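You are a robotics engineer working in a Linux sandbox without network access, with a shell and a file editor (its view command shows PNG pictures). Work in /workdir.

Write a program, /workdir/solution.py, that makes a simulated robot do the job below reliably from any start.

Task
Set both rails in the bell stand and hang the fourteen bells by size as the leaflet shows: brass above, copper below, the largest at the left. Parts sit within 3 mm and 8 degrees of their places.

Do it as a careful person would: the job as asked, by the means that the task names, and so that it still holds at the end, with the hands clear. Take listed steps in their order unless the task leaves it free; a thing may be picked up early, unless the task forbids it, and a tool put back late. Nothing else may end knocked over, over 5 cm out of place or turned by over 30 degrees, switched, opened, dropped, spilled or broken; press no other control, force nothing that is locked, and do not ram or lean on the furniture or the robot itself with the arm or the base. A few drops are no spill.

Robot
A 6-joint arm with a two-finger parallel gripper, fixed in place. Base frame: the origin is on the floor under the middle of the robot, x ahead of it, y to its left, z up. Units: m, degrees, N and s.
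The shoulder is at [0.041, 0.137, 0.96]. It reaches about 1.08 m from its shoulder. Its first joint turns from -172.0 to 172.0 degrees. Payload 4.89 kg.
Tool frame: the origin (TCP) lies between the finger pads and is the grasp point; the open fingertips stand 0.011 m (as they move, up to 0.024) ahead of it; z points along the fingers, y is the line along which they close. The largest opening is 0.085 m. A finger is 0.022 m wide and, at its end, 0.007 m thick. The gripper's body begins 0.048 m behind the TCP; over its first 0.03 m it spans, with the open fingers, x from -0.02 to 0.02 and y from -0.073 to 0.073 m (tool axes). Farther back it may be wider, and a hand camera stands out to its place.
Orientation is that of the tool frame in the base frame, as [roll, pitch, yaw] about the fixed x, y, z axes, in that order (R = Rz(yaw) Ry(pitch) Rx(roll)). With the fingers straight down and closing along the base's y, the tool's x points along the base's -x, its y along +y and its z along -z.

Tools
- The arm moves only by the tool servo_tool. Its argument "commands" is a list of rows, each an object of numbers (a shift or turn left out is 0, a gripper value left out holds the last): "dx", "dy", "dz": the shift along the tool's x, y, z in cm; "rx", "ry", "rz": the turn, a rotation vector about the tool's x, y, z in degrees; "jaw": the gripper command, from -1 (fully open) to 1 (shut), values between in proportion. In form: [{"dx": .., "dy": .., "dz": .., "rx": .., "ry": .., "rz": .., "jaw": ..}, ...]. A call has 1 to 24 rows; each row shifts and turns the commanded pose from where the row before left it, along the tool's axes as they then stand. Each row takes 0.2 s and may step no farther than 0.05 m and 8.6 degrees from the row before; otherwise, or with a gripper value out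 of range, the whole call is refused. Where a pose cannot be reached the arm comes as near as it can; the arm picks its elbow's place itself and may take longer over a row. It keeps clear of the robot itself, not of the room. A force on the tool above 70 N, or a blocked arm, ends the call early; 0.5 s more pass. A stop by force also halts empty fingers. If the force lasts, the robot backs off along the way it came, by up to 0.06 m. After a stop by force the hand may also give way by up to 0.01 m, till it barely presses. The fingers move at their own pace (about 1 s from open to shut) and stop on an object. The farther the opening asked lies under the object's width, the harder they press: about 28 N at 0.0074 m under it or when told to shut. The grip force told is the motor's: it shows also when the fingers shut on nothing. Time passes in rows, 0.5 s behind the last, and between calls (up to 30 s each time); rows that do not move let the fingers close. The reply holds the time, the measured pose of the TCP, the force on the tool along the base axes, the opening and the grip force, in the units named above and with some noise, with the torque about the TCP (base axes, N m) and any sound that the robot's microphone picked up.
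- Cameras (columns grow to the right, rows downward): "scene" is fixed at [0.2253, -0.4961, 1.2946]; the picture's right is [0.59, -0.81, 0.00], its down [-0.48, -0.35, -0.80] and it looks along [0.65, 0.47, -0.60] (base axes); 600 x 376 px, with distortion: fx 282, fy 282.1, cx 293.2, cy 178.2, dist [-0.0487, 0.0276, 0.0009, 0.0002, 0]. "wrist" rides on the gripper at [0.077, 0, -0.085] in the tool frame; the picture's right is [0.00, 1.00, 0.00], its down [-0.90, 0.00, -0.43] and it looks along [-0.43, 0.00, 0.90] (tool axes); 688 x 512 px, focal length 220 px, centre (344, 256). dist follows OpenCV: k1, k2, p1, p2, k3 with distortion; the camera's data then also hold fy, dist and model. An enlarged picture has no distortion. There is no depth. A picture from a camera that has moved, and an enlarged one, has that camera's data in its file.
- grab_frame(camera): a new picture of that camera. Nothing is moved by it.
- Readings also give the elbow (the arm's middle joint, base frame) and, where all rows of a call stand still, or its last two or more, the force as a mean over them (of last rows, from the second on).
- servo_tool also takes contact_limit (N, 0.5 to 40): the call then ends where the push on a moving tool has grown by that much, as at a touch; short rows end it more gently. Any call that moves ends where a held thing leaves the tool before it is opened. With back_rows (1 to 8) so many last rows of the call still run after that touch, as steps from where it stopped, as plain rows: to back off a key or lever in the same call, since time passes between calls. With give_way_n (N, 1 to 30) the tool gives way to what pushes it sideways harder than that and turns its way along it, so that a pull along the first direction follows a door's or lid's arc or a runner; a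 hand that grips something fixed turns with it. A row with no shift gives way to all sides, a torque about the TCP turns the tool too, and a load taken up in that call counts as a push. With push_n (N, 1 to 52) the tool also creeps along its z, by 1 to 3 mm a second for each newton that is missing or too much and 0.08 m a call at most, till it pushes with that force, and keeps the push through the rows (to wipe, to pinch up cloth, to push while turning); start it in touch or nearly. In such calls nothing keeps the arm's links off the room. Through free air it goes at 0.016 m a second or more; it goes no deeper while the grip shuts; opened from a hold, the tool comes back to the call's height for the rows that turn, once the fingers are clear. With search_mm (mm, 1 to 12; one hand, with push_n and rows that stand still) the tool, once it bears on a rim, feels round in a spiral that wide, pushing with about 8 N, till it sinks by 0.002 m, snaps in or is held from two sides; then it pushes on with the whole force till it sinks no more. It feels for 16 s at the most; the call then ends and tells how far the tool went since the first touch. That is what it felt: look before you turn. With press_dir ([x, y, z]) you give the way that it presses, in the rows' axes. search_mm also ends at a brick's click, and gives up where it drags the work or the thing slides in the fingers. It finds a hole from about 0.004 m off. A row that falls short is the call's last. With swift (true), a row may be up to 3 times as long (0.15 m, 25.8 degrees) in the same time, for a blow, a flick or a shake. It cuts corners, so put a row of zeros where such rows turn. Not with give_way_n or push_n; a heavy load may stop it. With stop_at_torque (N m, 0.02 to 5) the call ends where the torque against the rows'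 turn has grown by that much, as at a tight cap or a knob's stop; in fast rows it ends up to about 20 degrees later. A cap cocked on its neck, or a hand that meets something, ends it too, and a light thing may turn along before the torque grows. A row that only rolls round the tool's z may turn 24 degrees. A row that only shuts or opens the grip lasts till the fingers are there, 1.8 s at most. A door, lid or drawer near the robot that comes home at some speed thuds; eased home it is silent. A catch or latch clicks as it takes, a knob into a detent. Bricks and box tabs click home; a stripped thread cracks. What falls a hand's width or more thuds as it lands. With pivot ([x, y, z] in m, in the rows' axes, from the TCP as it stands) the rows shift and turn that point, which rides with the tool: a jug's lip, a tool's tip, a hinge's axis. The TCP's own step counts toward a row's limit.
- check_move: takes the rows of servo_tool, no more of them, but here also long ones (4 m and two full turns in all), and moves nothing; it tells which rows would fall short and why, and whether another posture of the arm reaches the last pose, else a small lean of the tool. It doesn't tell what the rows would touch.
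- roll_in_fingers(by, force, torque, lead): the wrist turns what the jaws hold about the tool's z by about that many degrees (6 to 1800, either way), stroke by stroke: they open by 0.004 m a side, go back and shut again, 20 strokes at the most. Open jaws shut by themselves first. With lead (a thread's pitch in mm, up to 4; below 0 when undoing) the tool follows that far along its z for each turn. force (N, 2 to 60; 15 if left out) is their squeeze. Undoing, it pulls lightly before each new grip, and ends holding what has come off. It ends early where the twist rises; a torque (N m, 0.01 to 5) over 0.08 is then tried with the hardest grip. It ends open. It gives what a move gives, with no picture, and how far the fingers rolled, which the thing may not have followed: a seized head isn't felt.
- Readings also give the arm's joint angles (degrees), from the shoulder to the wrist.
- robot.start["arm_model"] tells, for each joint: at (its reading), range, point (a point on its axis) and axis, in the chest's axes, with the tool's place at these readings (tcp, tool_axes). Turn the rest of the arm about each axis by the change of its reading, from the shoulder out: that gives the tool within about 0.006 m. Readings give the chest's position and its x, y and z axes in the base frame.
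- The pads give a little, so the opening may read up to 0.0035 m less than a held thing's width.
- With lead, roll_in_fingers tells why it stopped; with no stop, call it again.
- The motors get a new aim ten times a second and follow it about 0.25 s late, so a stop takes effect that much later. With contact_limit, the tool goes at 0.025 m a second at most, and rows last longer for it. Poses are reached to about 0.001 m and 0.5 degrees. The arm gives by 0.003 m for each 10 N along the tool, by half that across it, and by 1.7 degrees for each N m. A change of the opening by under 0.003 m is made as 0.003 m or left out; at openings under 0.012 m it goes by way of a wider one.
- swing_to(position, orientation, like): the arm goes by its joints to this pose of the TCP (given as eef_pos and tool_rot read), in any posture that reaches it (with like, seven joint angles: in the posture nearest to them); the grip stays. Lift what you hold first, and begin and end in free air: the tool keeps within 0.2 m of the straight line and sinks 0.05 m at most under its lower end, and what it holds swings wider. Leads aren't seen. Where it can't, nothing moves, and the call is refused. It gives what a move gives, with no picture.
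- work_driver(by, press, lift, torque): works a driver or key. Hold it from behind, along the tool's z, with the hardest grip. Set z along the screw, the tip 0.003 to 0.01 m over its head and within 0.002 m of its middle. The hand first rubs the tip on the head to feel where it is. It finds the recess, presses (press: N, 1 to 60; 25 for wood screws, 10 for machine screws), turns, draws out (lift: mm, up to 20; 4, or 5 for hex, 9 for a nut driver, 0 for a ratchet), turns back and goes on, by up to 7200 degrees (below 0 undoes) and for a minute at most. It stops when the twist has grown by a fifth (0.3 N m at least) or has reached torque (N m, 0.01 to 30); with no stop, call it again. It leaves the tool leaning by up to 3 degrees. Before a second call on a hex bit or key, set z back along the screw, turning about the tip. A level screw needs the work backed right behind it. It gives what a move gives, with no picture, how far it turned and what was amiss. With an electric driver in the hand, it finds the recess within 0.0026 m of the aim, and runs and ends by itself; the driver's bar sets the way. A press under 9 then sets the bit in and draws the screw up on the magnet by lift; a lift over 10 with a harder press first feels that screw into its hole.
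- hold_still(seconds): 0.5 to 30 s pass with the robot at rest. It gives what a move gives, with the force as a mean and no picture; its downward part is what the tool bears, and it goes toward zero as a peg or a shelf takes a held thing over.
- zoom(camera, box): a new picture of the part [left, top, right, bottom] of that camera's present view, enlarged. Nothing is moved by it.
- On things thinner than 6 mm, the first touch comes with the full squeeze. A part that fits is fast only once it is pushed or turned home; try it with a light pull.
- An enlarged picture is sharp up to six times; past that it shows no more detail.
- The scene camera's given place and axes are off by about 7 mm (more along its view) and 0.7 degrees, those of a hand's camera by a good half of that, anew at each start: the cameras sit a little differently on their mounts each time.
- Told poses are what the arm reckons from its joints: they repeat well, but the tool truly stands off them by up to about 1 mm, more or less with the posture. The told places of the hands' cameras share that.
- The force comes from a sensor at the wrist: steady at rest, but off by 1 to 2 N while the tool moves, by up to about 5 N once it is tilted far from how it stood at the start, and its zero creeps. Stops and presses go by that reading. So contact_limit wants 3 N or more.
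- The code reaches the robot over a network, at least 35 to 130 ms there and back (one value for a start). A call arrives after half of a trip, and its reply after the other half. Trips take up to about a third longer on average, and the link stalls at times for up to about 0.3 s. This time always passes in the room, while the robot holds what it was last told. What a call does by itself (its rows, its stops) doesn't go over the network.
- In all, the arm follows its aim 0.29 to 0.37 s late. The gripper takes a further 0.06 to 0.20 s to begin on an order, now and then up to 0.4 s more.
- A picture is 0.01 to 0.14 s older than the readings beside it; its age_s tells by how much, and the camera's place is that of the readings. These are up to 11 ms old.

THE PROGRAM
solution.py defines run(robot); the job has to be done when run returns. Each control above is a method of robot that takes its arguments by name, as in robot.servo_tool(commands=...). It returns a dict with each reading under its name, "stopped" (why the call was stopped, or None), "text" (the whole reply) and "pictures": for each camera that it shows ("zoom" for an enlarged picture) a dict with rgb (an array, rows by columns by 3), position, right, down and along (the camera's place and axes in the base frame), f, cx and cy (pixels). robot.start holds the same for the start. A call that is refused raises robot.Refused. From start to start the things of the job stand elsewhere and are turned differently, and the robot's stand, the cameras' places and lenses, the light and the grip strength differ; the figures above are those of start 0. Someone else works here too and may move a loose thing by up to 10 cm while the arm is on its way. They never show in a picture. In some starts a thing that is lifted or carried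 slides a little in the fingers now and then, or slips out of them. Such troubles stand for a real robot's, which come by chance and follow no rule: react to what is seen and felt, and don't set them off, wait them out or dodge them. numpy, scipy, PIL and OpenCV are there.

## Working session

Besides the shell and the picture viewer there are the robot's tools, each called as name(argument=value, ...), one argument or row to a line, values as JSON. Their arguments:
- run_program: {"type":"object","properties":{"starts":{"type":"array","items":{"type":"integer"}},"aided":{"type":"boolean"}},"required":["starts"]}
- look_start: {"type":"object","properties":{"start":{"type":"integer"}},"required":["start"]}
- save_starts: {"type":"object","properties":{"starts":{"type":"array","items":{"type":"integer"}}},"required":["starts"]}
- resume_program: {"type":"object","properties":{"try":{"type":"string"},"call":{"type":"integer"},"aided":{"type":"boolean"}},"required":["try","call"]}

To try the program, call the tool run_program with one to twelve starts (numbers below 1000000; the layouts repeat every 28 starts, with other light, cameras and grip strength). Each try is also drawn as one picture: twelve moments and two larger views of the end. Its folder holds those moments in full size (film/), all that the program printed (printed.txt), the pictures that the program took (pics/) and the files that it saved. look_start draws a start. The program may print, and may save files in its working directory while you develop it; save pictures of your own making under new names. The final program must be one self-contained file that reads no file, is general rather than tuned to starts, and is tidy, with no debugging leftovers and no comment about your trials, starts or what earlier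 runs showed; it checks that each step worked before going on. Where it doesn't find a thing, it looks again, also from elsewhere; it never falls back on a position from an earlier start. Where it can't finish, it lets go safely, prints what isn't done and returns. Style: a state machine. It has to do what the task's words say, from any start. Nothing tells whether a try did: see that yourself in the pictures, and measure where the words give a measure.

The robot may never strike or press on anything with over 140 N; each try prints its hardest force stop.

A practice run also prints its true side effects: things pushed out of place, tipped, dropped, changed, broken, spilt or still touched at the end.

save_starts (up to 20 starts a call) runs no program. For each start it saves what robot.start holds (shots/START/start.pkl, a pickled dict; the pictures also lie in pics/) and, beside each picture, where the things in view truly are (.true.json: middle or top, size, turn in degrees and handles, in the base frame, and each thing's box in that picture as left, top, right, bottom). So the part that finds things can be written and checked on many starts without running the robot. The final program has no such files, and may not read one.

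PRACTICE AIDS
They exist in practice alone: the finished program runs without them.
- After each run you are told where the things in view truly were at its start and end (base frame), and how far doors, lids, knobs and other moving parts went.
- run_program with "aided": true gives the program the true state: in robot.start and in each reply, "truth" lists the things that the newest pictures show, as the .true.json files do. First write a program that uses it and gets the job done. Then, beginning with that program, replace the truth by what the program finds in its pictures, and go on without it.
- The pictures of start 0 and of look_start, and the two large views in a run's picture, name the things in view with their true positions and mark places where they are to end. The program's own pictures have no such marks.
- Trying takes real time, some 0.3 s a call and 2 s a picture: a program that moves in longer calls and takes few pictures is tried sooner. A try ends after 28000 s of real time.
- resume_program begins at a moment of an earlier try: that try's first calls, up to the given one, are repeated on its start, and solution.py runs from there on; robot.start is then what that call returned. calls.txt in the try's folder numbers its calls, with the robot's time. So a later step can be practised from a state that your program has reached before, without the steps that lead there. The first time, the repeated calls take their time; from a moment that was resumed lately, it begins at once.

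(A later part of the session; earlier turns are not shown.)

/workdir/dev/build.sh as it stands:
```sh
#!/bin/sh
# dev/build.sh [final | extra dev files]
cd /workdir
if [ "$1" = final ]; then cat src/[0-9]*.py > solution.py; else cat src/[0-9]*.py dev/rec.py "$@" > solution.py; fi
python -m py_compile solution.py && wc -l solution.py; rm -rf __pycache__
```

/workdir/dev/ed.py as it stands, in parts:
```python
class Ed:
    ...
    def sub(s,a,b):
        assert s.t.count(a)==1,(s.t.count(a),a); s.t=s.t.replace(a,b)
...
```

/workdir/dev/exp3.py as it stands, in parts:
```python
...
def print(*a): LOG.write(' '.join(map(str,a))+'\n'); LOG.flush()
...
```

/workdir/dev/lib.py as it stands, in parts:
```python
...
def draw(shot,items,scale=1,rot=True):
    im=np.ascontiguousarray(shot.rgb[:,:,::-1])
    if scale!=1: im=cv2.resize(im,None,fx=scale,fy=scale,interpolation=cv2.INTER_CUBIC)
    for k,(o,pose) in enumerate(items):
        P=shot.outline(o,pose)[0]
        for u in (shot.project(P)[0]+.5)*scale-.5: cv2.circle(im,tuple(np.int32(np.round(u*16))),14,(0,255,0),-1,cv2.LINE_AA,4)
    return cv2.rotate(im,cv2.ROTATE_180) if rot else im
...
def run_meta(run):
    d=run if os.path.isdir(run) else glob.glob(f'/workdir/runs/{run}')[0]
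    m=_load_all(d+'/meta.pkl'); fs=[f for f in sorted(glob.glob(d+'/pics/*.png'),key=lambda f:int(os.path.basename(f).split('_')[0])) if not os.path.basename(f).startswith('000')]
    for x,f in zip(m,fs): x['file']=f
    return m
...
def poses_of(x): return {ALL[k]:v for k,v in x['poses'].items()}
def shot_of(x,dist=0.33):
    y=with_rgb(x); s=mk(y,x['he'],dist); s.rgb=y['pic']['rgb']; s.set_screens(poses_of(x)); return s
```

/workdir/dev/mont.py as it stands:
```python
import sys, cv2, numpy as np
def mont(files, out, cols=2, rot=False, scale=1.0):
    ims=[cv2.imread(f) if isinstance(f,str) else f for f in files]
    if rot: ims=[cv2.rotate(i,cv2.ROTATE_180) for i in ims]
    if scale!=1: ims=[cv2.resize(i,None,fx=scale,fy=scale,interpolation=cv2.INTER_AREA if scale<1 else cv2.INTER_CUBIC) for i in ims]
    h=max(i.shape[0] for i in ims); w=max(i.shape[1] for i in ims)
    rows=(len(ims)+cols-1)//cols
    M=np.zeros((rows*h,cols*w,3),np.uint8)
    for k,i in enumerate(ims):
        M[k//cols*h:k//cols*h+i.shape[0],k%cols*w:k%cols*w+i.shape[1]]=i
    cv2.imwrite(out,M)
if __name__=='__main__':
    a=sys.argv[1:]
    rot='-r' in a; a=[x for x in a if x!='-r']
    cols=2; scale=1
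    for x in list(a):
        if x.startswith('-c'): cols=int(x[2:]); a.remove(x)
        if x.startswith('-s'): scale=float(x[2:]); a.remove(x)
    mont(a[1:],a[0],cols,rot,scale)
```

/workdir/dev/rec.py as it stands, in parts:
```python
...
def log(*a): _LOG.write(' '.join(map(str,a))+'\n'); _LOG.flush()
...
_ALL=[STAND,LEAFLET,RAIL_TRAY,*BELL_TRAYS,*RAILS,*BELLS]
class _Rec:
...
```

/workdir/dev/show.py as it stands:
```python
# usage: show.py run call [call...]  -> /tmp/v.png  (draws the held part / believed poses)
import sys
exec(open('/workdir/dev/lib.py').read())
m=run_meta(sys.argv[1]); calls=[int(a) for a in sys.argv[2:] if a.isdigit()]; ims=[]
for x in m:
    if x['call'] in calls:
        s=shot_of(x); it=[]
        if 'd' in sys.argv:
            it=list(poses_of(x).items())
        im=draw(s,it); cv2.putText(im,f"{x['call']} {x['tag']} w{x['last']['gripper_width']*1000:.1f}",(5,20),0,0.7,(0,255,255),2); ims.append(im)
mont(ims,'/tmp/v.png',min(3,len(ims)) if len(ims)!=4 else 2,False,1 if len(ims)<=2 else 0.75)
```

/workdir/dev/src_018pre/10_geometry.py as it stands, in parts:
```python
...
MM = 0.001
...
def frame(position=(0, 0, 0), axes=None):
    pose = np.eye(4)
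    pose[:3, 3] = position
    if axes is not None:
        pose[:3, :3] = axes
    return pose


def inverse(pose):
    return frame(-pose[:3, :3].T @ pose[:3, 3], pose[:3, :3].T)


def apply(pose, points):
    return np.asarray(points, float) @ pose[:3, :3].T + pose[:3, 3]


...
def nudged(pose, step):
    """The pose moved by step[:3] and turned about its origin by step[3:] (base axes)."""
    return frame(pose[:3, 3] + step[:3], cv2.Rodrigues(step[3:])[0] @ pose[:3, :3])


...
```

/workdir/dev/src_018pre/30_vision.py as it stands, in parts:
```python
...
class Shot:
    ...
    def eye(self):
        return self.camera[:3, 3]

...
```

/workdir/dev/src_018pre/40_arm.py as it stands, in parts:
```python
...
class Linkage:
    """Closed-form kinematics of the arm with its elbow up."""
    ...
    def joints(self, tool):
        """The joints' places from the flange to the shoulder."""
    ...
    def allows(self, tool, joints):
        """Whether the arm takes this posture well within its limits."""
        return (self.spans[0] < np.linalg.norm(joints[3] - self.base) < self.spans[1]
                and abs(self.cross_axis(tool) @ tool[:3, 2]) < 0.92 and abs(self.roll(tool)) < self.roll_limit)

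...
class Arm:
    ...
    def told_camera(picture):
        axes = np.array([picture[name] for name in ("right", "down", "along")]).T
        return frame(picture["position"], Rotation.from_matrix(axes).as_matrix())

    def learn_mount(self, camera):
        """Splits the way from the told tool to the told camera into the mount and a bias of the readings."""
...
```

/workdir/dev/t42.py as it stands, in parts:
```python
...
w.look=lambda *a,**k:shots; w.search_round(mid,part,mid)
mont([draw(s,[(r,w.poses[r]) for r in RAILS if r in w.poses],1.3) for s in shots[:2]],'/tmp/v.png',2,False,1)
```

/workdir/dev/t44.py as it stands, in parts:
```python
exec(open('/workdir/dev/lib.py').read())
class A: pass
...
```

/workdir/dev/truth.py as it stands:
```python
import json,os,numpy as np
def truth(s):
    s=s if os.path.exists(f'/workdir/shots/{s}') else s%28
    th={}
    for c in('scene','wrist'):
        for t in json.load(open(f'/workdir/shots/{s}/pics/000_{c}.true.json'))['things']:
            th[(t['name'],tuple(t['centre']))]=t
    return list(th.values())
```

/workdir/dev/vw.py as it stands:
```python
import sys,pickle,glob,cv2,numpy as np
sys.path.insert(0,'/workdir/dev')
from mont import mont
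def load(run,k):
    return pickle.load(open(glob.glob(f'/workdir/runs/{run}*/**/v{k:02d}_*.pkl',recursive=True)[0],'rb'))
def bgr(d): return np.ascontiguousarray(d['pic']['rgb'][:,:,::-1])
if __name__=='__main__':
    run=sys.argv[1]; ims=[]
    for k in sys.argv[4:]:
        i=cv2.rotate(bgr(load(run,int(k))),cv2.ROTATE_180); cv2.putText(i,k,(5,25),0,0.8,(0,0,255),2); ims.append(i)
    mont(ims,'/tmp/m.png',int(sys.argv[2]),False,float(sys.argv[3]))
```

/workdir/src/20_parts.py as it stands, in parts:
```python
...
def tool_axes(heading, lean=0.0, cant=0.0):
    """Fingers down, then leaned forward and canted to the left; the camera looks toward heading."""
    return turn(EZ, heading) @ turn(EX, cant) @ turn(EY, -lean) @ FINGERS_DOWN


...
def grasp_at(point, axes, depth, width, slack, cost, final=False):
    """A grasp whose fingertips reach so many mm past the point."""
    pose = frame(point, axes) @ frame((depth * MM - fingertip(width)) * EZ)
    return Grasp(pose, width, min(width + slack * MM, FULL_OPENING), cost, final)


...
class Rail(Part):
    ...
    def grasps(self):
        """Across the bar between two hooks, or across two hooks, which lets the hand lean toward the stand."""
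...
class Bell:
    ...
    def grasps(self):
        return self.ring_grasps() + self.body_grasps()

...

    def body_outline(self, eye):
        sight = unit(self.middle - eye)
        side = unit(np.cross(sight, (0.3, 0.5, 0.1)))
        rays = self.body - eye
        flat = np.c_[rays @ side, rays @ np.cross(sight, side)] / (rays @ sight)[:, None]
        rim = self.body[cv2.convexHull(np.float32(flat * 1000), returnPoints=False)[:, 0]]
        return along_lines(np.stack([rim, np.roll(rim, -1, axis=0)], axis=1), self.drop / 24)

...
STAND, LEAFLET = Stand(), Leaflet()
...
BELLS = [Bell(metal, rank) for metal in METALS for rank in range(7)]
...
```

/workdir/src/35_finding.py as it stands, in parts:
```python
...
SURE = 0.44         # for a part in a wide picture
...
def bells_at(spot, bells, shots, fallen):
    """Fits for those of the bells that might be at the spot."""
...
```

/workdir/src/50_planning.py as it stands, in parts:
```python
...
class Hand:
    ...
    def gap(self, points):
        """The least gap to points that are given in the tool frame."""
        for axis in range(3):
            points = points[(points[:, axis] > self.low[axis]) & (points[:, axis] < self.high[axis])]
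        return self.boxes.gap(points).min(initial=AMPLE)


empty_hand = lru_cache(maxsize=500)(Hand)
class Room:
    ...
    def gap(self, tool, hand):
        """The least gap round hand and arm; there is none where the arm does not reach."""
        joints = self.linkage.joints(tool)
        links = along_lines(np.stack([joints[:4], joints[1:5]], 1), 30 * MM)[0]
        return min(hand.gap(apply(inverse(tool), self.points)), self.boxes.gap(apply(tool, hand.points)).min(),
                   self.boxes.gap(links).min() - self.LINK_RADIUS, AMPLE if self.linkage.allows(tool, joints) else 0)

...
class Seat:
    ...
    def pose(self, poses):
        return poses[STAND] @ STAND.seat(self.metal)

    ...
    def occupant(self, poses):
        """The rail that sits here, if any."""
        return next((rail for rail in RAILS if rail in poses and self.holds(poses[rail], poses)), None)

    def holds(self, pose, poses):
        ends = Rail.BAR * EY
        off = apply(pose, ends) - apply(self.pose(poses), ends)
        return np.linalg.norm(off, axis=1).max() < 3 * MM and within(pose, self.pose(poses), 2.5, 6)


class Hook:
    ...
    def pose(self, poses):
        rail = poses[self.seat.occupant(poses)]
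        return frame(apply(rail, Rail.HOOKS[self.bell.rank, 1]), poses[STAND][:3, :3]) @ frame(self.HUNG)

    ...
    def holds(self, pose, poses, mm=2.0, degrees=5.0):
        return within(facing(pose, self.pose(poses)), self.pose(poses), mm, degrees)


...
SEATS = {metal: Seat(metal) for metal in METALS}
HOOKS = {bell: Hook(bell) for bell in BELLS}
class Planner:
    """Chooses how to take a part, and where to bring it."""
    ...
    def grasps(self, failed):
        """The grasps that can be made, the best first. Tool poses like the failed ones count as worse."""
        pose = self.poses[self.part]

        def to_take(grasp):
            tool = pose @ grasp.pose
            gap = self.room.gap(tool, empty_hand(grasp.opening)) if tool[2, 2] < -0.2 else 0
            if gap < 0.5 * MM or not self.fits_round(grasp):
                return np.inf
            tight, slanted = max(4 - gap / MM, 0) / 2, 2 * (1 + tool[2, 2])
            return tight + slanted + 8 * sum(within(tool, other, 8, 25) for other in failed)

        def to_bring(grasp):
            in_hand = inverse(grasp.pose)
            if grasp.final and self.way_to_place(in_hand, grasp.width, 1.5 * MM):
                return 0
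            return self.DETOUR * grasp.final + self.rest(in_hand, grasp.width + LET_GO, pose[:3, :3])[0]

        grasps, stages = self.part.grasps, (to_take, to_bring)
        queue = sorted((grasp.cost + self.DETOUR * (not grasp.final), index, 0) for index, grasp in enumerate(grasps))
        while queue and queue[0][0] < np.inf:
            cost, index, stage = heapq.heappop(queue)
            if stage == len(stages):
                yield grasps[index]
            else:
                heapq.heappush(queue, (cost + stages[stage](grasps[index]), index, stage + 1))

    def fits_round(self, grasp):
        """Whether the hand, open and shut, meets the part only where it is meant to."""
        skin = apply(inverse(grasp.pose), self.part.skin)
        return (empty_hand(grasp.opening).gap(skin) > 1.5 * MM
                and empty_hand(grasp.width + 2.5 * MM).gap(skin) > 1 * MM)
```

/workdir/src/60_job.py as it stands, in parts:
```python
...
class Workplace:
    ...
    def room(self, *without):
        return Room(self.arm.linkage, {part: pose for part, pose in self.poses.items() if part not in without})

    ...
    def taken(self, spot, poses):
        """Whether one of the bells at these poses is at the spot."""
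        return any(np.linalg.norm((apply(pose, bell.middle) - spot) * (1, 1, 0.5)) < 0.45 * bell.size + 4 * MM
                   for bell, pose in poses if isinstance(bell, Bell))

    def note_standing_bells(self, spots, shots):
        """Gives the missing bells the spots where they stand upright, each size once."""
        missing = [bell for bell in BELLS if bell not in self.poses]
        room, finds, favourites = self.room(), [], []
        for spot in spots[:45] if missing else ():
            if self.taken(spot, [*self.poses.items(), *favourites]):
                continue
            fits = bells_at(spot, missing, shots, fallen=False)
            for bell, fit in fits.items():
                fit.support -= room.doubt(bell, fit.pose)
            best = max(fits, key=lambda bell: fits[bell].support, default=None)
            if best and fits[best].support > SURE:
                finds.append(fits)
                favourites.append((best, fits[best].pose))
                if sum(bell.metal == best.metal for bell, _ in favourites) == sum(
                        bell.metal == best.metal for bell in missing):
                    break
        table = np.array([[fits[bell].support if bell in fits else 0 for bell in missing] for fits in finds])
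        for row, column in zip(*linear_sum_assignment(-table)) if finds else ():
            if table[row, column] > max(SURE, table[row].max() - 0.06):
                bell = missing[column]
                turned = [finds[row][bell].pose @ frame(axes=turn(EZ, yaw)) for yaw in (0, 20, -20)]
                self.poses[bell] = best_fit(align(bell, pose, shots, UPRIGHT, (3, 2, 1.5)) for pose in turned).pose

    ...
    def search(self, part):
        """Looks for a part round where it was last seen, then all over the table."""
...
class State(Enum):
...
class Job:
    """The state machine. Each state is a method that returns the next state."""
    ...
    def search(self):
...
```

```bash
cd /workdir; export OMP_NUM_THREADS=1; python - <<'E'
exec(open('/workdir/dev/lib.py').read())
ims=[]
for d,cs in (('019_start26',(329,333)),('019_start18',(261,265)),('019_start17',(549,553,125,628)),('019_start6',(548,))):
    for x in run_meta(d):
        if x['call'] in cs:
            im=draw(shot_of(x),[]); cv2.putText(im,f"{d} {x['call']}",(5,20),0,0.7,(0,255,255),2); ims.append(im)
mont(ims,'/tmp/v.png',3,False,0.7)
E
grep -A14 'DROP brass bell 2' runs/019_start17/log.txt | grep -v -e refresh -e on_table | cut -c1-160; grep 'polish.*brass bell 2' runs/019_start17/log.txt | cut -c1-150 | sed -n 1,16p;  grep -A40 'DROP copper bell 5' runs/019_start6/log.txt | grep -v -e on_table | cut -c1-140 | head -28
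```

```text
    DROP brass bell 2 [-180.  146.  100.]
SEARCH brass bell 2 call 119 t 240.6 real 272 cpu 57
    polish note_fallen_bell 125 brass bell 2 sup 0.40 (0.6490 0.2287 0.7946 | 3 2 -117) ERR [ -1.8 -11.3  -4.2] yaw 63 tilt 3/22
    polish note_fallen_bell 125 brass bell 2 sup 0.26 (0.6479 0.2384 0.7822 | 41 33 -124) ERR [12.1 -2.3 -8.9] yaw 30 tilt 51/22
    polish note_fallen_bell 125 brass bell 2 sup 0.33 (0.8076 0.3150 0.7835 | 8 -32 -153) ERR [147.2  67.5 -12. ] yaw 31 tilt 33/22
    polish note_fallen_bell 131 brass bell 2 sup 0.37 (0.6499 0.2353 0.7968 | -2 8 88) ERR [-1.5 -7.8 -1.9] yaw 88 tilt 9/22
    polish note_fallen_bell 131 brass bell 2 sup 0.24 (0.6535 0.2419 0.7726 | 3 52 5) ERR [-14.9   1.6 -18.3] yaw 2 tilt 52/22
    polish note_fallen_bell 131 brass bell 2 sup 0.33 (0.8400 0.3973 0.7971 | 69 43 124) ERR [174.7 142.2  13.6] yaw 63 tilt 75/22
    polish note_fallen_bell 125 brass bell 2 sup 0.40 (0.6490 0.2287 0.7946 | 3 2 -117) ERR [ -1.8 -11.3  -4.2] yaw 63 tilt 3/22
    polish note_fallen_bell 125 brass bell 2 sup 0.26 (0.6479 0.2384 0.7822 | 41 33 -124) ERR [12.1 -2.3 -8.9] yaw 30 tilt 51/22
    polish note_fallen_bell 125 brass bell 2 sup 0.33 (0.8076 0.3150 0.7835 | 8 -32 -153) ERR [147.2  67.5 -12. ] yaw 31 tilt 33/22
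    polish note_fallen_bell 131 brass bell 2 sup 0.37 (0.6499 0.2353 0.7968 | -2 8 88) ERR [-1.5 -7.8 -1.9] yaw 88 tilt 9/22
    polish note_fallen_bell 131 brass bell 2 sup 0.24 (0.6535 0.2419 0.7726 | 3 52 5) ERR [-14.9   1.6 -18.3] yaw 2 tilt 52/22
    polish note_fallen_bell 131 brass bell 2 sup 0.33 (0.8400 0.3973 0.7971 | 69 43 124) ERR [174.7 142.2  13.6] yaw 63 tilt 75/22
    polish note_fallen_bell 131 brass bell 2 sup 0.34 (0.8571 0.3569 0.7595 | 73 44 157) ERR [201.3  96.9 -23. ] yaw -89 tilt 78/22
    polish note_fallen_bell 137 brass bell 2 sup 0.38 (0.6416 0.1858 0.8058 | 48 -6 -6) ERR [ -7.3 -38.9  14. ] yaw 0 tilt 48/22
    polish note_fallen_bell 143 brass bell 2 sup 0.35 (0.6419 0.2454 0.7953 | 19 -14 -115) ERR [-5.9 -1.7 -1.8] yaw 70 tilt 23/22
    polish note_fallen_bell 143 brass bell 2 sup 0.28 (0.6538 0.2361 0.7717 | -14 46 -15) ERR [-13.4  -5.  -20.4] yaw -5 tilt 47/22
    polish note_fallen_bell 143 brass bell 2 sup 0.21 (0.8551 0.2168 0.7963 | 36 36 -160) ERR [216.5 -31.3   4.5] yaw -3 tilt 49/22
    polish note_fallen_bell 143 brass bell 2 sup 0.47 (0.8308 0.4211 0.7870 | 13 -27 24) ERR [185.2 189.1  -9.2] yaw 30 tilt 29/22
    polish note_fallen_bell 143 brass bell 2 sup 0.27 (0.8522 0.3993 0.7750 | 35 1 -178) ERR [201.  147.4 -20.1] yaw 1 tilt 35/22
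    polish note_fallen_bell 149 brass bell 2 sup 0.30 (1.0310 0.0039 0.7702 | 85 -53 32) ERR [ 369.4 -217.6   -9. ] yaw -65 tilt 87/22
    polish note_fallen_bell 149 brass bell 2 sup 0.30 (1.0428 -0.0532 0.7626 | 93 -39 30) ERR [ 379.8 -275.4  -14.6] yaw -56 tilt 92/22
    polish note_fallen_bell 149 brass bell 2 sup 0.45 (1.0391 -0.0749 0.7970 | 22 13 -133) ERR [ 395.7 -317.1    0.1] yaw 42 tilt 25/22
    DROP copper bell 5 [-99. -54. 113.]
SEARCH copper bell 5 call 544 t 1067.3 real 1027 cpu 129
    refresh 550 the stand sup 0.68 [0.2 -0.1 0.4 | 0.0 -0.0 0.0] 
    refresh 550 the rail tray sup 0.64 [-0.4 0.0 0.1 | -0.0 0.0 -0.0] 
    searched copper bell 5 (0.8440 0.1428 0.8133 | 0 0 90)
PICK copper bell 5 call 550 t 1075.0 real 1036 cpu 132
    STUCK PICK there is no way to grasp copper bell 5
SEARCH copper bell 5 call 550 t 1075.0 real 1039 cpu 134
    refresh 556 the stand sup 0.62 [0.2 0.1 0.5 | -0.0 -0.0 0.0] 
    refresh 556 the rail tray sup 0.58 [-0.4 0.1 0.2 | -0.0 -0.0 -0.0] 
    polish note_fallen_bell 556 copper bell 5 sup 0.63 (0.7611 -0.0161 0.7535 | -2 87 179) ERR [ 0.3 -1.9  0.7] yaw 1 tilt 87/88
    polish identify 562 copper bell 5 sup 0.70 (0.7615 -0.0155 0.7527 | 18 89 -162) ERR [ 0.7 -1.4  0.6] yaw 0 tilt 89/88
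    polish identify 562 copper bell 6 sup 0.48 (0.7603 -0.0154 0.7549 | -80 83 100) ERR [106.6 334.6 -14.4] yaw 46 tilt 89/0
    polish identify 562 copper bell 7 sup 0.51 (0.7600 -0.0148 0.7577 | 104 61 -80) 
    polish identify 562 copper bell 5 sup 0.70 (0.7615 -0.0154 0.7528 | 11 89 -169) ERR [ 0.7 -1.4  0.7] yaw 0 tilt 89/88
    polish identify 562 copper bell 6 sup 0.48 (0.7603 -0.0154 0.7549 | -80 82 100) ERR [106.6 334.6 -14.4] yaw 46 tilt 89/0
    polish identify 562 copper bell 7 sup 0.51 (0.7600 -0.0148 0.7577 | 104 61 -80) 
    searched copper bell 5 (0.7615 -0.0154 0.7528 | 11 89 -169)
PICK copper bell 5 call 562 t 1111.8 real 1084 cpu 152
    confirm 565 copper bell 5 sup 0.61 [0.5 -0.2 0.0 | -0.2 0.4 -0.5] ERR [ 1.2 -1.7  0.6] yaw -0 tilt 89/88
    grasp cost 2.7 final False w 30.4/30.4 (0.0069 -0.0000 -0.0420 | 0 60 180) CARRY
CARRY copper bell 5 call 568 t 1125.9 real 1095 cpu 153
SET_DOWN copper bell 5 call 568 t 1125.9 real 1095 cpu 153
    in_hand 569 copper bell 5 sup 0.65 [-0.2 -0.0 -0.1 | 0.1 -0.5 1.0] ERR [ 1.1 -0.3  0.5] yaw -0 tilt 90/88
    in_hand 571 copper bell 5 sup 0.50 [-0.4 -0.1 -0.6 | 0.2 -0.2 1.2] ERR [ 1.9 -1.  -0.8] yaw 1 tilt 1/5
    in_hand 571 copper bell 5 sup 0.61 [-0.0 0.2 -0.6 | -0.4 -2.1 0.6] ERR [-0.3 -0.8 -0.8] yaw 1 tilt 2/5
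    in_hand 571 copper bell 5 sup 0.70 [-0.0 0.1 -0.5 | -0.2 2.3 -4.0] ERR [ 0.4 -0.9 -0.6] yaw 0 tilt 5/5
    in_hand 571 copper bell 5 sup 0.70 [0.0 -0.0 -0.3 | -0.4 -0.7 6.9] ERR [ 0.4 -1.  -0.4] yaw 0 tilt 4/5
```

View /tmp/v.png

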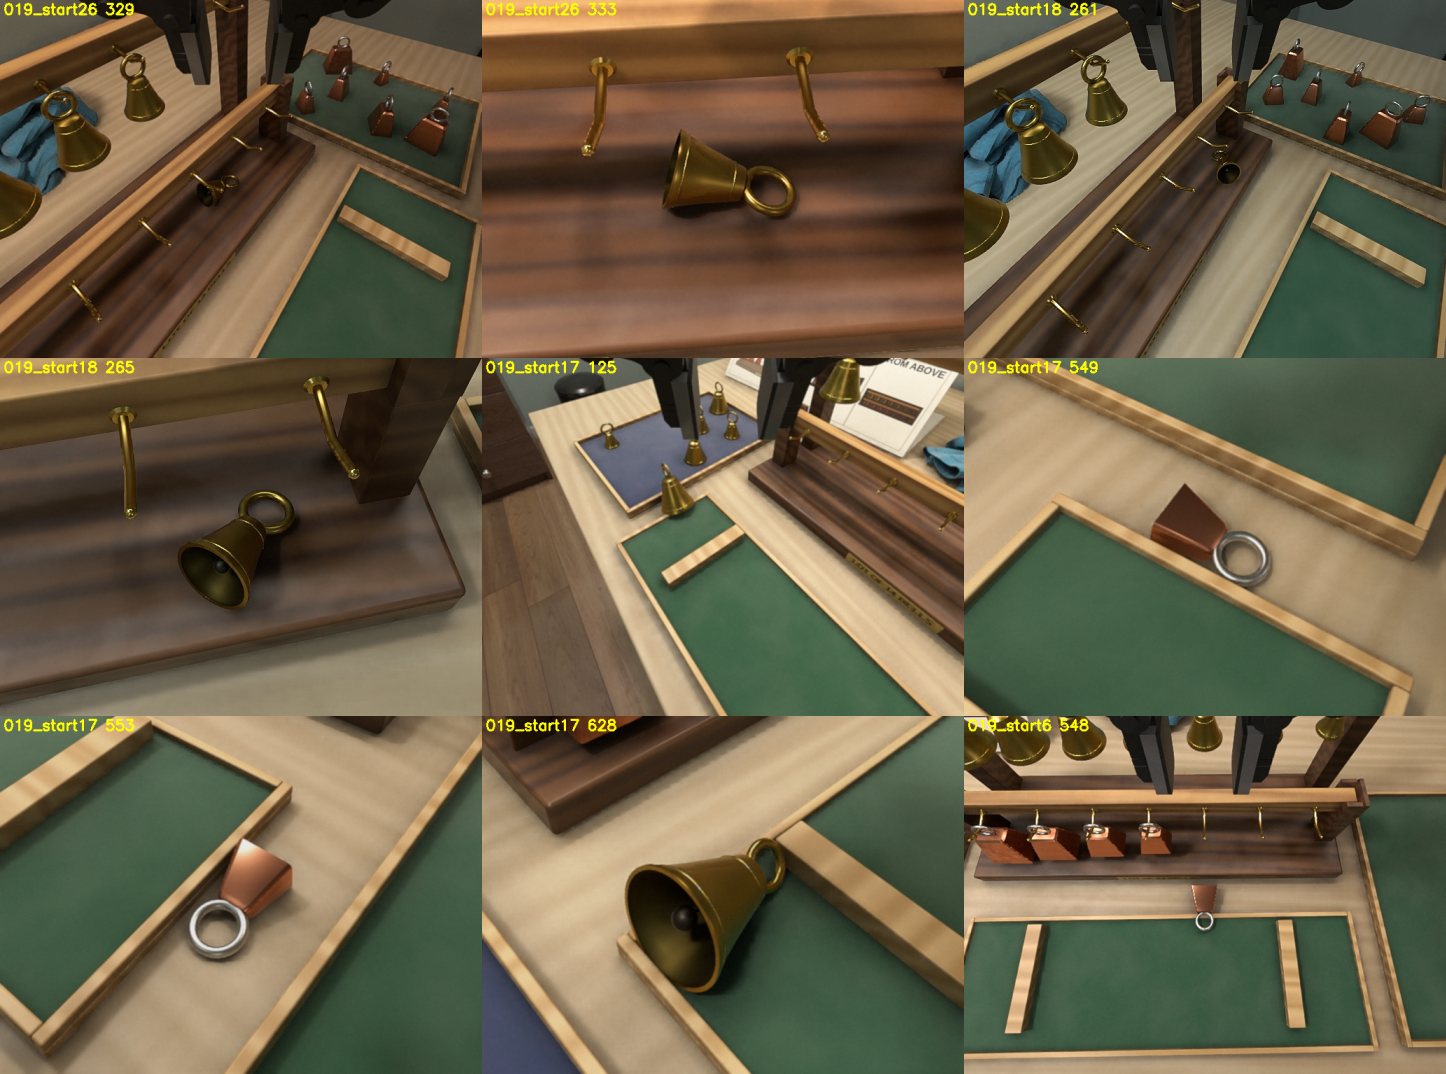

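```bash
cd /workdir; export OMP_NUM_THREADS=1; ls dev | tr '\n' ' '; cat > dev/t45.py <<'E'
# which grasps remain for a bell that could not be grasped
exec(open('/workdir/dev/lib.py').read())
import re
def case(d,name,k=0):
    L=open(f'/workdir/runs/{d}/log.txt').read(); g=list(re.finditer(r'searched %s \((.*?) \| (.*?)\)\nPICK %s call (\d+)'%(name,name),L))[k]
    x=[x for x in run_meta(d) if x['call']<=int(g[3])][-1]; poses=poses_of(x); b=next(b for b in BELLS if b.name==name)
    poses[b]=frame(np.array(g[1].split(),float),Rotation.from_euler('xyz',np.array(g[2].split(),float),degrees=True).as_matrix())
    return Linkage(pickle.load(open('/workdir/shots/%d/start.pkl'%(int(d.split('start')[1])%28),'rb'))),poses,b
if __name__=='__main__':
  for d,name in (('019_start26','brass bell 6'),('019_start18','brass bell 6'),('019_start17','copper bell 7')):
    lk,poses,b=case(d,name); pl=Planner(lk,poses,b,HOOKS[b]); P=poses[b]; R=[]
    print(d,apply(inverse(poses[STAND]),apply(P,b.middle))*1000)
    for g in b.grasps:
        t=P@g.pose
        if t[2,2]<-0.2 and pl.fits_round(g):
            h=empty_hand(g.opening); R.append((round(pl.room.gap(t,h)*1000,1),round(h.gap(apply(inverse(t),pl.room.points))*1000,1),lk.allows(t,lk.joints(t)),round(g.cost,1),t[:3,2].round(2).tolist(),t[:3,1].round(2).tolist()))
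    for r in sorted(R,reverse=True)[:4]: print('  ',*r)
    t0=time.process_time()
    for g in itertools.islice(pl.grasps([]),3): print('   ->',round(g.cost,1),round(g.width*1000),round(g.opening*1000),(P@g.pose)[:3,2].round(2),(P@g.pose)[:3,1].round(2),'%.0fs'%(time.process_time()-t0))
E
python dev/t45.py
```

```text
ba.py ba2.py base.py brief.py build.sh cal009.pkl drop.py ed.py ev.py exp1.py exp2.py exp3.py exp4.py exparm.py geo.py he_009_start18.pkl he_009_start21.pkl he_009_start23.pkl he_009_start25.pkl he_009_start6.pkl he_009_start9.pkl lib.py mont.py railsonly.py rec.py seats.py show.py src_015 src_018pre stats.py t1.py t10.py t11.py t12.py t13.py t14.py t15.py t16.py t17.py t18.py t19.py t2.py t20.py t21.py t22.py t23.py t24.py t25.py t26.py t27.py t28.py t29.py t3.py t30.py t31.py t32.py t33.py t34.py t35.py t36.py t37.py t38.py t39.py t4.py t40.py t41.py t42.py t43.py t44.py t5.py t6.py t7.py t8.py t9.py truth.py vw.py 019_start26 [-17.042  -81.6232  31.3012]
   -4.5 -4.1 True 7.5 [0.68, 0.09, -0.73] [0.72, -0.3, 0.63]
   -4.5 -4.1 True 7.5 [0.68, 0.09, -0.73] [-0.72, 0.3, -0.63]
   -4.5 -4.4 True 7.0 [0.68, 0.09, -0.73] [0.72, -0.3, 0.63]
   -4.5 -4.4 True 7.0 [0.68, 0.09, -0.73] [-0.72, 0.3, -0.63]
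019_start18 [ -45.0252 -137.5505   31.7617]
   0 8.7 False 5.3 [0.59, -0.63, -0.5] [-0.54, -0.77, 0.33]
   0 8.0 False 8.3 [0.59, -0.63, -0.5] [-0.54, -0.77, 0.33]
   0 7.8 False 7.8 [0.63, -0.58, -0.52] [-0.63, -0.77, 0.09]
   0 6.4 False 4.8 [0.63, -0.58, -0.52] [-0.63, -0.77, 0.09]
019_start17 [-185.0049 -222.3064    6.9802]
   -1.0 2.3 True 11.4 [-0.16, 0.29, -0.94] [0.1, -0.94, -0.31]
   -1.0 2.3 True 11.4 [-0.16, 0.29, -0.94] [-0.1, 0.94, 0.31]
   -1.1 2.4 True 11.2 [0.1, 0.32, -0.94] [0.1, -0.94, -0.31]
   -1.1 2.4 True 11.2 [0.1, 0.32, -0.94] [-0.1, 0.94, 0.31]
```

```bash
cd /workdir; export OMP_NUM_THREADS=1; PYTHONPATH=dev python - <<'E'
from ed import Ed
with Ed('src/20_parts.py') as e:
    e.sub('''    def body_outline(self, eye):''','''    def pinches(self, lay):
        """For a bell in a tight place: level fingers shut on it from whichever side, however it lies."""
        grasps = []
        for heading, lean in itertools.product(range(-150, 151, 10), range(0, 71, 10)):
            axes = lay.T @ tool_axes(heading, lean)
            x, y, z = ((self.skin - self.middle) @ axes).T / MM
            askew = abs(axes[2, 1]) * np.hypot(*axes[:2, 1])
            for aside, depth in itertools.product((0, 4, -4, 8, -8), (8, 4, 1)):
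                held = y[(abs(x - aside) < 13) & (z < depth + 2)] * MM
                point = self.middle + axes @ (aside * MM, (held.min() + held.max()) / 2, 0)
                grasps.append(grasp_at(point, axes, depth, np.ptp(held), 8,
                                       20 + 8 * askew + abs(aside) / 4 + (8 - depth) / 2))
        return grasps

    def body_outline(self, eye):''')
with Ed('src/50_planning.py') as e:
    e.sub('''        grasps, stages = self.part.grasps, (to_take, to_bring)
''','''        stages = (to_take, to_bring)
        grasps = self.part.grasps + (self.part.pinches(pose[:3, :3]) if isinstance(self.part, Bell) else [])
''')
with Ed('src/60_job.py') as e:
    e.sub('''            if self.taken(spot, [*self.poses.items(), *favourites]):
                continue
            fits = bells_at(spot, missing, shots, fallen=False)
''','''            others = [*self.poses.items(), *favourites]
            fits = {} if self.taken(spot, others) else bells_at(spot, missing, shots, fallen=False)
''')
    e.sub("            if best and fits[best].support > SURE:\n","            if best and fits[best].support > SURE and not self.taken(apply(fits[best].pose, best.middle), others):\n")
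E
python dev/t45.py | grep -e '->' -e start; cat dev/exp4.py; grep -l 'no way\|random' dev/t*.py
```

```text
019_start26 [-17.042  -81.6232  31.3012]
   -> 23.4 50 58 [ 0.77  0.   -0.64] [ 0.  1. -0.] 4s
   -> 24.1 49 57 [ 0.75 -0.13 -0.64] [ 0.17  0.98 -0.  ] 4s
   -> 24.4 50 58 [ 0.77  0.   -0.64] [ 0.  1. -0.] 4s
019_start18 [ -45.0252 -137.5505   31.7617]
   -> 24.7 47 55 [ 0.6   0.22 -0.77] [-0.34  0.94 -0.  ] 5s
   -> 23.1 49 57 [ 0.66  0.38 -0.64] [-0.5   0.87 -0.  ] 5s
   -> 23.7 47 55 [ 0.6   0.22 -0.77] [-0.34  0.94 -0.  ] 5s
019_start17 [-185.0049 -222.3064    6.9802]
   -> 23.1 43 51 [ 0.  0. -1.] [-1.  0.  0.] 4s
   -> 23.1 43 51 [ 0.  0. -1.] [ 1.  0. -0.] 4s
   -> 23.3 43 51 [ 0.  0. -1.] [ 0.98  0.17 -0.  ] 4s
def run(robot):
    robot=_Rec(robot); a=Arm(robot); th=robot.start['truth']; rng=np.random.default_rng(int(abs(a.pose[1,3])*1e4))
    def up(z=1.06): a.move(frame([*a.pose[:2,3],max(z,a.pose[2,3])],a.pose[:3,:3]))
    def look(tag,t,d,h,l,r,**k):
        for l in (l,l+10,l+20,l+30):
            T=a.viewpoint(t,d,h,l,**k)
            if a.linkage.reaches(T): break
        else: log('unreach',tag); return
        a.move(T,rest=1); robot.tag=tag; a.shoot(t if r else None,r)
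        J=a.linkage.joints(a.pose); log(tag,T[:3,3].round(3),np.round(apart(T,a.pose),4),J is not None and (J[4]-a.reading['elbow']).round(3),round(a.linkage.roll(a.pose)),a.reading['joint angles'])
    up(1.1); a.move(frame([0.55,0,1.15],tool_axes(0,22)),rest=1); robot.tag='over'; a.shoot()
    st=[t for t in robot.truth if t['name']=='bell stand'][0]; S=frame([*st['centre'][:2],0.74],turn(EZ,st['yaw']+90))
    c=apply(S,[0,0,0.08])
    for h,l,d in ((0,30,0.30),(55,20,0.36),(0,-5,0.33),(-55,20,0.36)): look('cal',c,d,h,l,0.21)
    c=apply(S,[-0.19,0,0.03])
    for h,l,d in ((-50,15,0.3),(0,-10,0.27),(50,15,0.3)): look('rails',c,d,h,l,0.19)
    def survey(tag,c,r=0.19):
        for h,l in ((-50,22),(0,-5),(50,22)): look(tag,c,0.34,h+bearing(c)*0.5,l,r)
    survey('brass',apply(S,[-0.09,0.36,0.03])); 
    def drops(metal,side):
        B=[t for t in th if t['name'].startswith(metal) and t['tilt']==0 and np.hypot(*t['centre'][:2])<0.93]
        for k,i in enumerate(rng.permutation(len(B))[:4]):
            t=B[i]; h=wrapped(t['yaw']+90,180)
            G=frame([*t['centre'][:2],t['foot_top_z'][1]-0.0106],tool_axes(h,10))@frame([0,0,0.007-fingertip(0.021)])
            up(1.0); a.move(frame([*G[:2,3],1.0],G[:3,:3]),opening=0.04); a.move(shifted(G,0.03*EZ)); a.move(G,stride=0.01); a.grip(0)
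            a.move(shifted(G,0.09*EZ)); robot.tag='held'; a.shoot(apply(a.pose,[0,0,0.03]),0.035)
            p=apply(S,[rng.uniform(-0.17,-0.04),side*rng.uniform(0.28,0.4),0.16]) if k<2 else apply(S,[rng.uniform(-0.11,-0.02),side*rng.uniform(0.02,0.12),0.16])
            a.move(frame([*a.pose[:2,3],1.03],G[:3,:3]),frame([*p[:2],1.03],tool_axes(0,10))); a.move(frame(p,tool_axes(rng.uniform(-20,20),45,rng.uniform(-20,20)))); a.grip(0.085)
        up()
    drops('brass',1); survey('brass2',apply(S,[-0.09,0.36,0.03])); up()
    a.move(frame(apply(S,[-0.2,-0.2,0.33]),tool_axes(0,10)))
    survey('copper',apply(S,[-0.09,-0.36,0.03])); drops('copper',-1); survey('copper2',apply(S,[-0.09,-0.36,0.03])); up()
    survey('mid',apply(S,[-0.09,0,0.03]))
dev/t33.py
```

```bash
cd /workdir; export OMP_NUM_THREADS=1; cat > dev/mkresume.py <<'E'
# mkresume.py RUN CALL [places...]: writes /tmp/resume.py, which restores the program's state at that call
exec(open('/workdir/dev/lib.py').read())
import re,base64
d,c=sys.argv[1],int(sys.argv[2]); only=sys.argv[3:]
m=[x for x in run_meta(d) if x['call']<=c]; n=int(d.split('start')[1]); s=pickle.load(open('/workdir/shots/%d/start.pkl'%(n if os.path.exists(f'/workdir/shots/{n}') else n%28),'rb'))
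s['pictures']={'wrist':{k:v for k,v in s['pictures']['wrist'].items() if k!='rgb'}}
off=np.radians(np.array(re.search(r'calib \[.*?\] \[(.*?)\]',open(f'/workdir/runs/{d}/log.txt').read())[1].split(),float))
D=dict(start=s,pairs=[(x['last'],x['pic']) for x in m[:40]],he=m[-1]['he'],off=off,poses=m[-1]['poses'],only=only)
open('/tmp/resume.py','w').write('''
import base64
_D=_pk.loads(base64.b64decode(%r))
def run(robot):
    global _R
    _R=_Rec(robot); _D['start']['pictures']['wrist']['rgb']=np.zeros((512,688,3)); _R.start=_D['start']
    j=_R.job=Job(_R); a=j.arm
    for a.reading,p in _D['pairs']: a.learn_mount(a.told_camera(p))
    a.mount_error=nudged(np.eye(4),_D['he']); a.linkage.offsets=_D['off']; a.reading=_R.hold_still(seconds=0.5)
    j.world.poses={_ALL[k]:v for k,v in _D['poses'].items()}
    j.filled={s for s in SEATS.values() if s.occupant(j.poses)}
    j.filled|={h for h in HOOKS.values() if h.seat in j.filled and h.bell in j.poses and h.holds(j.poses[h.bell],j.poses,4,8)}
    if _D['only']: j.places=[p for p in j.places if p.name in _D['only']]; j.review=lambda:State.DONE
    for p in j.places:
        if isinstance(p,Hook) and p.bell not in j.poses: j.world.last_seen[p.bell]=apply(a.pose,(0,0,0.1))
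    j.survey=lambda:State.CHOOSE
    try: j.run()
    except Exception: log(_tb.format_exc()); print('EXC',_tb.format_exc()[-600:])
'''%base64.b64encode(pickle.dumps(D)))
E
python dev/mkresume.py 019_start26 335 'brass bell 6'; dev/build.sh /tmp/resume.py; cat dev/t33.py
```

```text
2020 solution.py
# refines the bells' profiles on recorded close shots
exec(open('/workdir/dev/lib.py').read())
cv2.setNumThreads(1)
metal=sys.argv[1]
C=[c for c in pickle.load(open('/tmp/close.pkl','rb')) if BELLS[c[2]].metal==metal and c[0]!='hand' and c[1]!=37]
import random; random.seed(1); random.shuffle(C); C=C[:50]
D=[]
for kind,r,k,X,P in C:
    shots=[shot_of(x,0.2) for x in X]; fr=leeway((1.5,1.5,0.5),(1,1,6)) if kind=='confirm' else leeway(6,(3,3,20))
    for s in shots: del s.log,s.rgb
    D.append((BELLS[k],shots,fr,P,align(BELLS[k],P,shots,fr,FINE).pose))
def setp(p):
    for b in BELLS:
        if b.metal!=metal: continue
        h=0.95*b.size; drop=h+p['gap']*MM; b.RING=p['ring']*MM; b.WIRE=p['wire']*MM; b.ring=unit(b.ring)*b.RING
        if metal=='brass':
            a=np.radians(np.arange(0,360,10)); sec=np.c_[np.cos(a),np.sin(a)]*b.size/2
            prof=[(p['w0'],0),(p['w1'],0.135),(p['w2'],0.82),(p['w3'],p['h3']),(0.12,p['h4'])]
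        else:
            c=p['c']; sec=np.array([(sx*(p['asp']-u),sy*(1-v)) for sx in(1,-1) for sy in(1,-1) for u,v in((c,0),(0,c))])*b.size/2
            prof=[(p['w0'],0),(p['w1'],p['h1']),(p['w2'],p['h2'])]
        b.body=np.array([np.c_[sec*w,np.full(len(sec),hh*h-drop)] for w,hh in prof]).reshape(-1,3)
def score(p):
    setp(p); t=[]
    for b,shots,fr,P,Q in D:
        f=align(b,Q,shots,fr,(1.5,1),prior=P,slack=0.1)
        for s in shots:
            e=EdgeSearch(b,f.pose,s,1.5*MM); t.append(e.pull(np.zeros(e.count),0.35*MM)[1].mean())
    return np.mean(t)
p=dict(gap=10.5,ring=8.9,wire=1.7,**(dict(w0=1.01,w1=0.924,w2=0.5,w3=0.41,h3=0.97,h4=1.02) if metal=='brass' else dict(w0=1.015,w1=0.62,h1=0.91,w2=0.56,h2=1.0,asp=0.7,c=0.05)))
st={k:dict(gap=0.3,ring=0.08,wire=0.08).get(k,0.02) for k in p}
best=score(p); print(best,flush=True)
for it in range(6):
    for k in p:
        for sg in(1,-1):
            moved=False
            while True:
                q=dict(p); q[k]+=sg*st[k]*(1 if it<3 else 0.5); s=score(q)
                if s>best+1e-4: p,best,moved=q,s,True
                else: break
            if moved: break
    print(round(best,4),{k:round(v,3) for k,v in p.items()},flush=True)
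```

resume_program(
  try="019_start26",
  call=335,
  aided=true,
)

```text
start 26: the program ran to its end; ended at 1666 s after 213 calls; force stops 0; side effects: none; picture: runs/020_start26/film.png
truly, at the start (base frame, m): bell stand middle [0.786, -0.059, 0.845], turned -92.0 degrees; hook rail middle [0.556, -0.068, 0.769], turned -90.0 degrees; hook rail middle [0.616, -0.069, 0.769], turned -90.0 degrees; brass cone bell middle [0.681, 0.364, 0.779], turned -92.0 degrees; brass cone bell middle [0.609, 0.278, 0.778], turned 164.0 degrees; brass cone bell middle [0.867, 0.343, 0.77], turned -125.0 degrees; brass cone bell middle [0.676, 0.244, 0.774], turned -92.0 degrees; brass cone bell middle [0.707, 0.305, 0.772], turned 90.0 degrees; brass cone bell middle [0.787, 0.245, 0.77], turned -92.0 degrees; brass cone bell middle [0.595, 0.352, 0.768], turned -92.0 degrees; copper cow bell middle [0.76, -0.479, 0.779], turned -144.0 degrees; copper cow bell middle [0.595, -0.378, 0.777], turned 169.0 degrees; copper cow bell middle [0.653, -0.373, 0.775], turned 116.0 degrees; copper cow bell middle [0.73, -0.412, 0.773], turned -90.0 degrees; copper cow bell middle [0.759, -0.35, 0.771], turned -39.0 degrees; copper cow bell middle [0.59, -0.457, 0.769], turned -90.0 degrees
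truly, at the end (base frame, m): bell stand middle [0.786, -0.059, 0.845], turned -92.0 degrees; hook rail middle [0.753, -0.058, 0.836], turned -92.0 degrees; hook rail middle [0.818, -0.06, 0.936], turned -92.0 degrees; brass cone bell middle [0.815, 0.108, 0.902], turned 87.0 degrees; brass cone bell middle [0.814, 0.052, 0.904], turned 88.0 degrees; brass cone bell middle [0.812, -0.004, 0.906], turned -93.0 degrees; brass cone bell middle [0.811, -0.06, 0.908], turned -93.0 degrees; brass cone bell middle [0.809, -0.116, 0.91], turned -92.0 degrees; brass cone bell middle [0.798, -0.15, 0.768], turned -122.0 degrees; brass cone bell middle [0.595, 0.352, 0.768], turned -92.0 degrees; copper cow bell middle [0.76, -0.479, 0.779], turned -144.0 degrees; copper cow bell middle [0.595, -0.378, 0.777], turned 169.0 degrees; copper cow bell middle [0.653, -0.373, 0.775], turned 116.0 degrees; copper cow bell middle [0.73, -0.412, 0.773], turned -90.0 degrees; copper cow bell middle [0.759, -0.35, 0.771], turned -39.0 degrees; copper cow bell middle [0.59, -0.457, 0.769], turned -90.0 degrees
PICK: there is no way to grasp brass bell 6
PICK: there is no way to grasp brass bell 6
PICK: there is no way to grasp brass bell 6
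PICK: there is no way to grasp brass bell 6
PICK: there is no way to grasp brass bell 6
PICK: there is no way to grasp brass bell 6
PICK: there is no way to grasp brass bell 6
Not done: brass bell 6
```

```bash
cd /workdir; export OMP_NUM_THREADS=1; grep -v -e refresh -e on_table -e 'polish identify' runs/020_start26/log.txt | cut -c1-170 | head -22;  python - <<'E'
exec(open('/workdir/dev/lib.py').read())
m=run_meta('020_start26'); print([(x['call'],x['tag'],os.path.basename(x['file'])) for x in m[:16]])
E
```

```text
SEARCH brass bell 6 call 1 t 652.3 real 443 cpu 1
    polish note_fallen_bell 7 brass bell 6 sup 0.52 (0.7613 -0.1653 0.7643 | -163 73 98) ERR [-0.5  0.3  0. ] yaw 0 tilt 106/106
    searched brass bell 6 (0.7608 -0.1652 0.7644 | -164 74 96)
PICK brass bell 6 call 13 t 668.0 real 463 cpu 8
    confirm 16 brass bell 6 sup 0.71 [-0.2 -0.1 0.0 | 0.1 -0.0 0.6] ERR [-1.3  0.3  0.1] yaw 1 tilt 106/106
    grasp cost 24.1 final False w 3.1/49.5 (-0.0004 0.0031 -0.0152 | -100 12 144) CHOOSE
SEARCH brass bell 6 call 20 t 692.3 real 487 cpu 12
    polish note_fallen_bell 26 brass bell 6 sup 0.38 (0.9374 -0.1001 0.7837 | 119 -53 46) ERR [127.4  54.2  19.6] yaw 23 tilt 107/106
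    polish note_fallen_bell 26 brass bell 6 sup 0.39 (0.9218 0.0108 0.7666 | 142 27 -177) ERR [119.6 152.3   7.8] yaw 55 tilt 134/106
    polish note_fallen_bell 26 brass bell 6 sup 0.37 (0.6469 -0.3694 0.7870 | 55 -2 1) ERR [-151.  -208.6   11.3] yaw 36 tilt 55/106
    polish note_fallen_bell 26 brass bell 6 sup 0.41 (0.8829 -0.1011 0.8106 | -19 52 -177) ERR [94.5 53.7 34.8] yaw 50 tilt 54/106
    polish note_fallen_bell 26 brass bell 6 sup 0.40 (0.9386 -0.0992 0.7797 | 118 -39 53) ERR [128.9  54.7  16.6] yaw 36 tilt 111/106
    polish note_fallen_bell 32 brass bell 6 sup 0.34 (0.9616 -0.0933 0.7667 | 75 34 -138) ERR [173.6  48.6  -4.2] yaw 11 tilt 77/106
    polish note_fallen_bell 32 brass bell 6 sup 0.33 (0.9844 -0.0493 0.7612 | 68 -45 59) ERR [177.6 110.  -10.3] yaw -28 tilt 75/106
    polish note_fallen_bell 32 brass bell 6 sup 0.36 (0.9558 0.0061 0.7810 | -2 22 180) ERR [162.7 156.6   0.7] yaw 32 tilt 22/106
    polish note_fallen_bell 32 brass bell 6 sup 0.40 (0.9414 0.0121 0.7948 | 18 -19 -51) ERR [149.2 161.5  14.9] yaw -13 tilt 26/106
    polish note_fallen_bell 32 brass bell 6 sup 0.39 (1.0236 -0.0311 0.7442 | -176 56 -148) ERR [215.9 113.9 -16.3] yaw 61 tilt 124/106
    polish note_fallen_bell 38 brass bell 6 sup 0.41 (0.7581 -0.1296 0.7964 | -1 49 157) ERR [-30.6  16.7  19.7] yaw 10 tilt 49/106
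    polish note_fallen_bell 38 brass bell 6 sup 0.42 (0.6127 0.0698 0.7455 | 120 41 -69) ERR [-173.1  219.7  -17.5] yaw 11 tilt 112/106
    polish note_fallen_bell 38 brass bell 6 sup 0.33 (0.7355 -0.2504 0.7954 | 44 -13 -103) ERR [ -54.  -104.6   18.1] yaw -59 tilt 45/106
    polish note_fallen_bell 38 brass bell 6 sup 0.28 (0.7811 0.1211 0.8000 | 19 -23 -39) ERR [-10.4 271.3  20.5] yaw 1 tilt 30/106
    polish note_fallen_bell 38 brass bell 6 sup 0.43 (0.6126 0.0697 0.7455 | 120 41 -70) ERR [-173.1  219.7  -17.5] yaw 11 tilt 112/106
[(3, 'SEARCH', '381_zoom.png'), (5, 'SEARCH', '384_zoom.png'), (7, 'SEARCH', '386_zoom.png'), (9, 'SEARCH', '388_zoom.png'), (11, 'SEARCH', '390_zoom.png'), (13, 'SEARCH', '392_zoom.png'), (16, 'PICK', '394_zoom.png'), (22, 'SEARCH', '397_zoom.png'), (24, 'SEARCH', '404_zoom.png'), (26, 'SEARCH', '406_zoom.png'), (28, 'SEARCH', '408_zoom.png'), (30, 'SEARCH', '411_zoom.png'), (32, 'SEARCH', '413_zoom.png'), (34, 'SEARCH', '415_zoom.png'), (36, 'SEARCH', '417_zoom.png'), (38, 'SEARCH', '420_zoom.png')]
```

```bash
cd /workdir; export OMP_NUM_THREADS=1; python dev/show.py 020_start26 16 22 24 26; grep -e searched runs/020_start26/log.txt | head -3; grep -e '^SEARCH' -e '^PICK' runs/020_start26/log.txt | head -6; sed -n 350,356p runs/020_start26/calls.txt | cut -c1-200
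```

```text
    searched brass bell 6 (0.7608 -0.1652 0.7644 | -164 74 96)
    searched brass bell 6 (0.8084 -0.1565 0.7639 | -165 73 162)
    searched brass bell 6 (0.8084 -0.1565 0.7639 | -164 73 164)
SEARCH brass bell 6 call 1 t 652.3 real 443 cpu 1
PICK brass bell 6 call 13 t 668.0 real 463 cpu 8
SEARCH brass bell 6 call 20 t 692.3 real 487 cpu 12
PICK brass bell 6 call 50 t 839.8 real 773 cpu 211
SEARCH brass bell 6 call 50 t 839.8 real 777 cpu 215
PICK brass bell 6 call 74 t 952.0 real 989 cpu 359
350 682.5 s servo_tool
351 682.6 s zoom
352 685.5 s servo_tool
353 688.1 s servo_tool
354 690.7 s servo_tool
355 692.3 s servo_tool
356 696.5 s servo_tool
```

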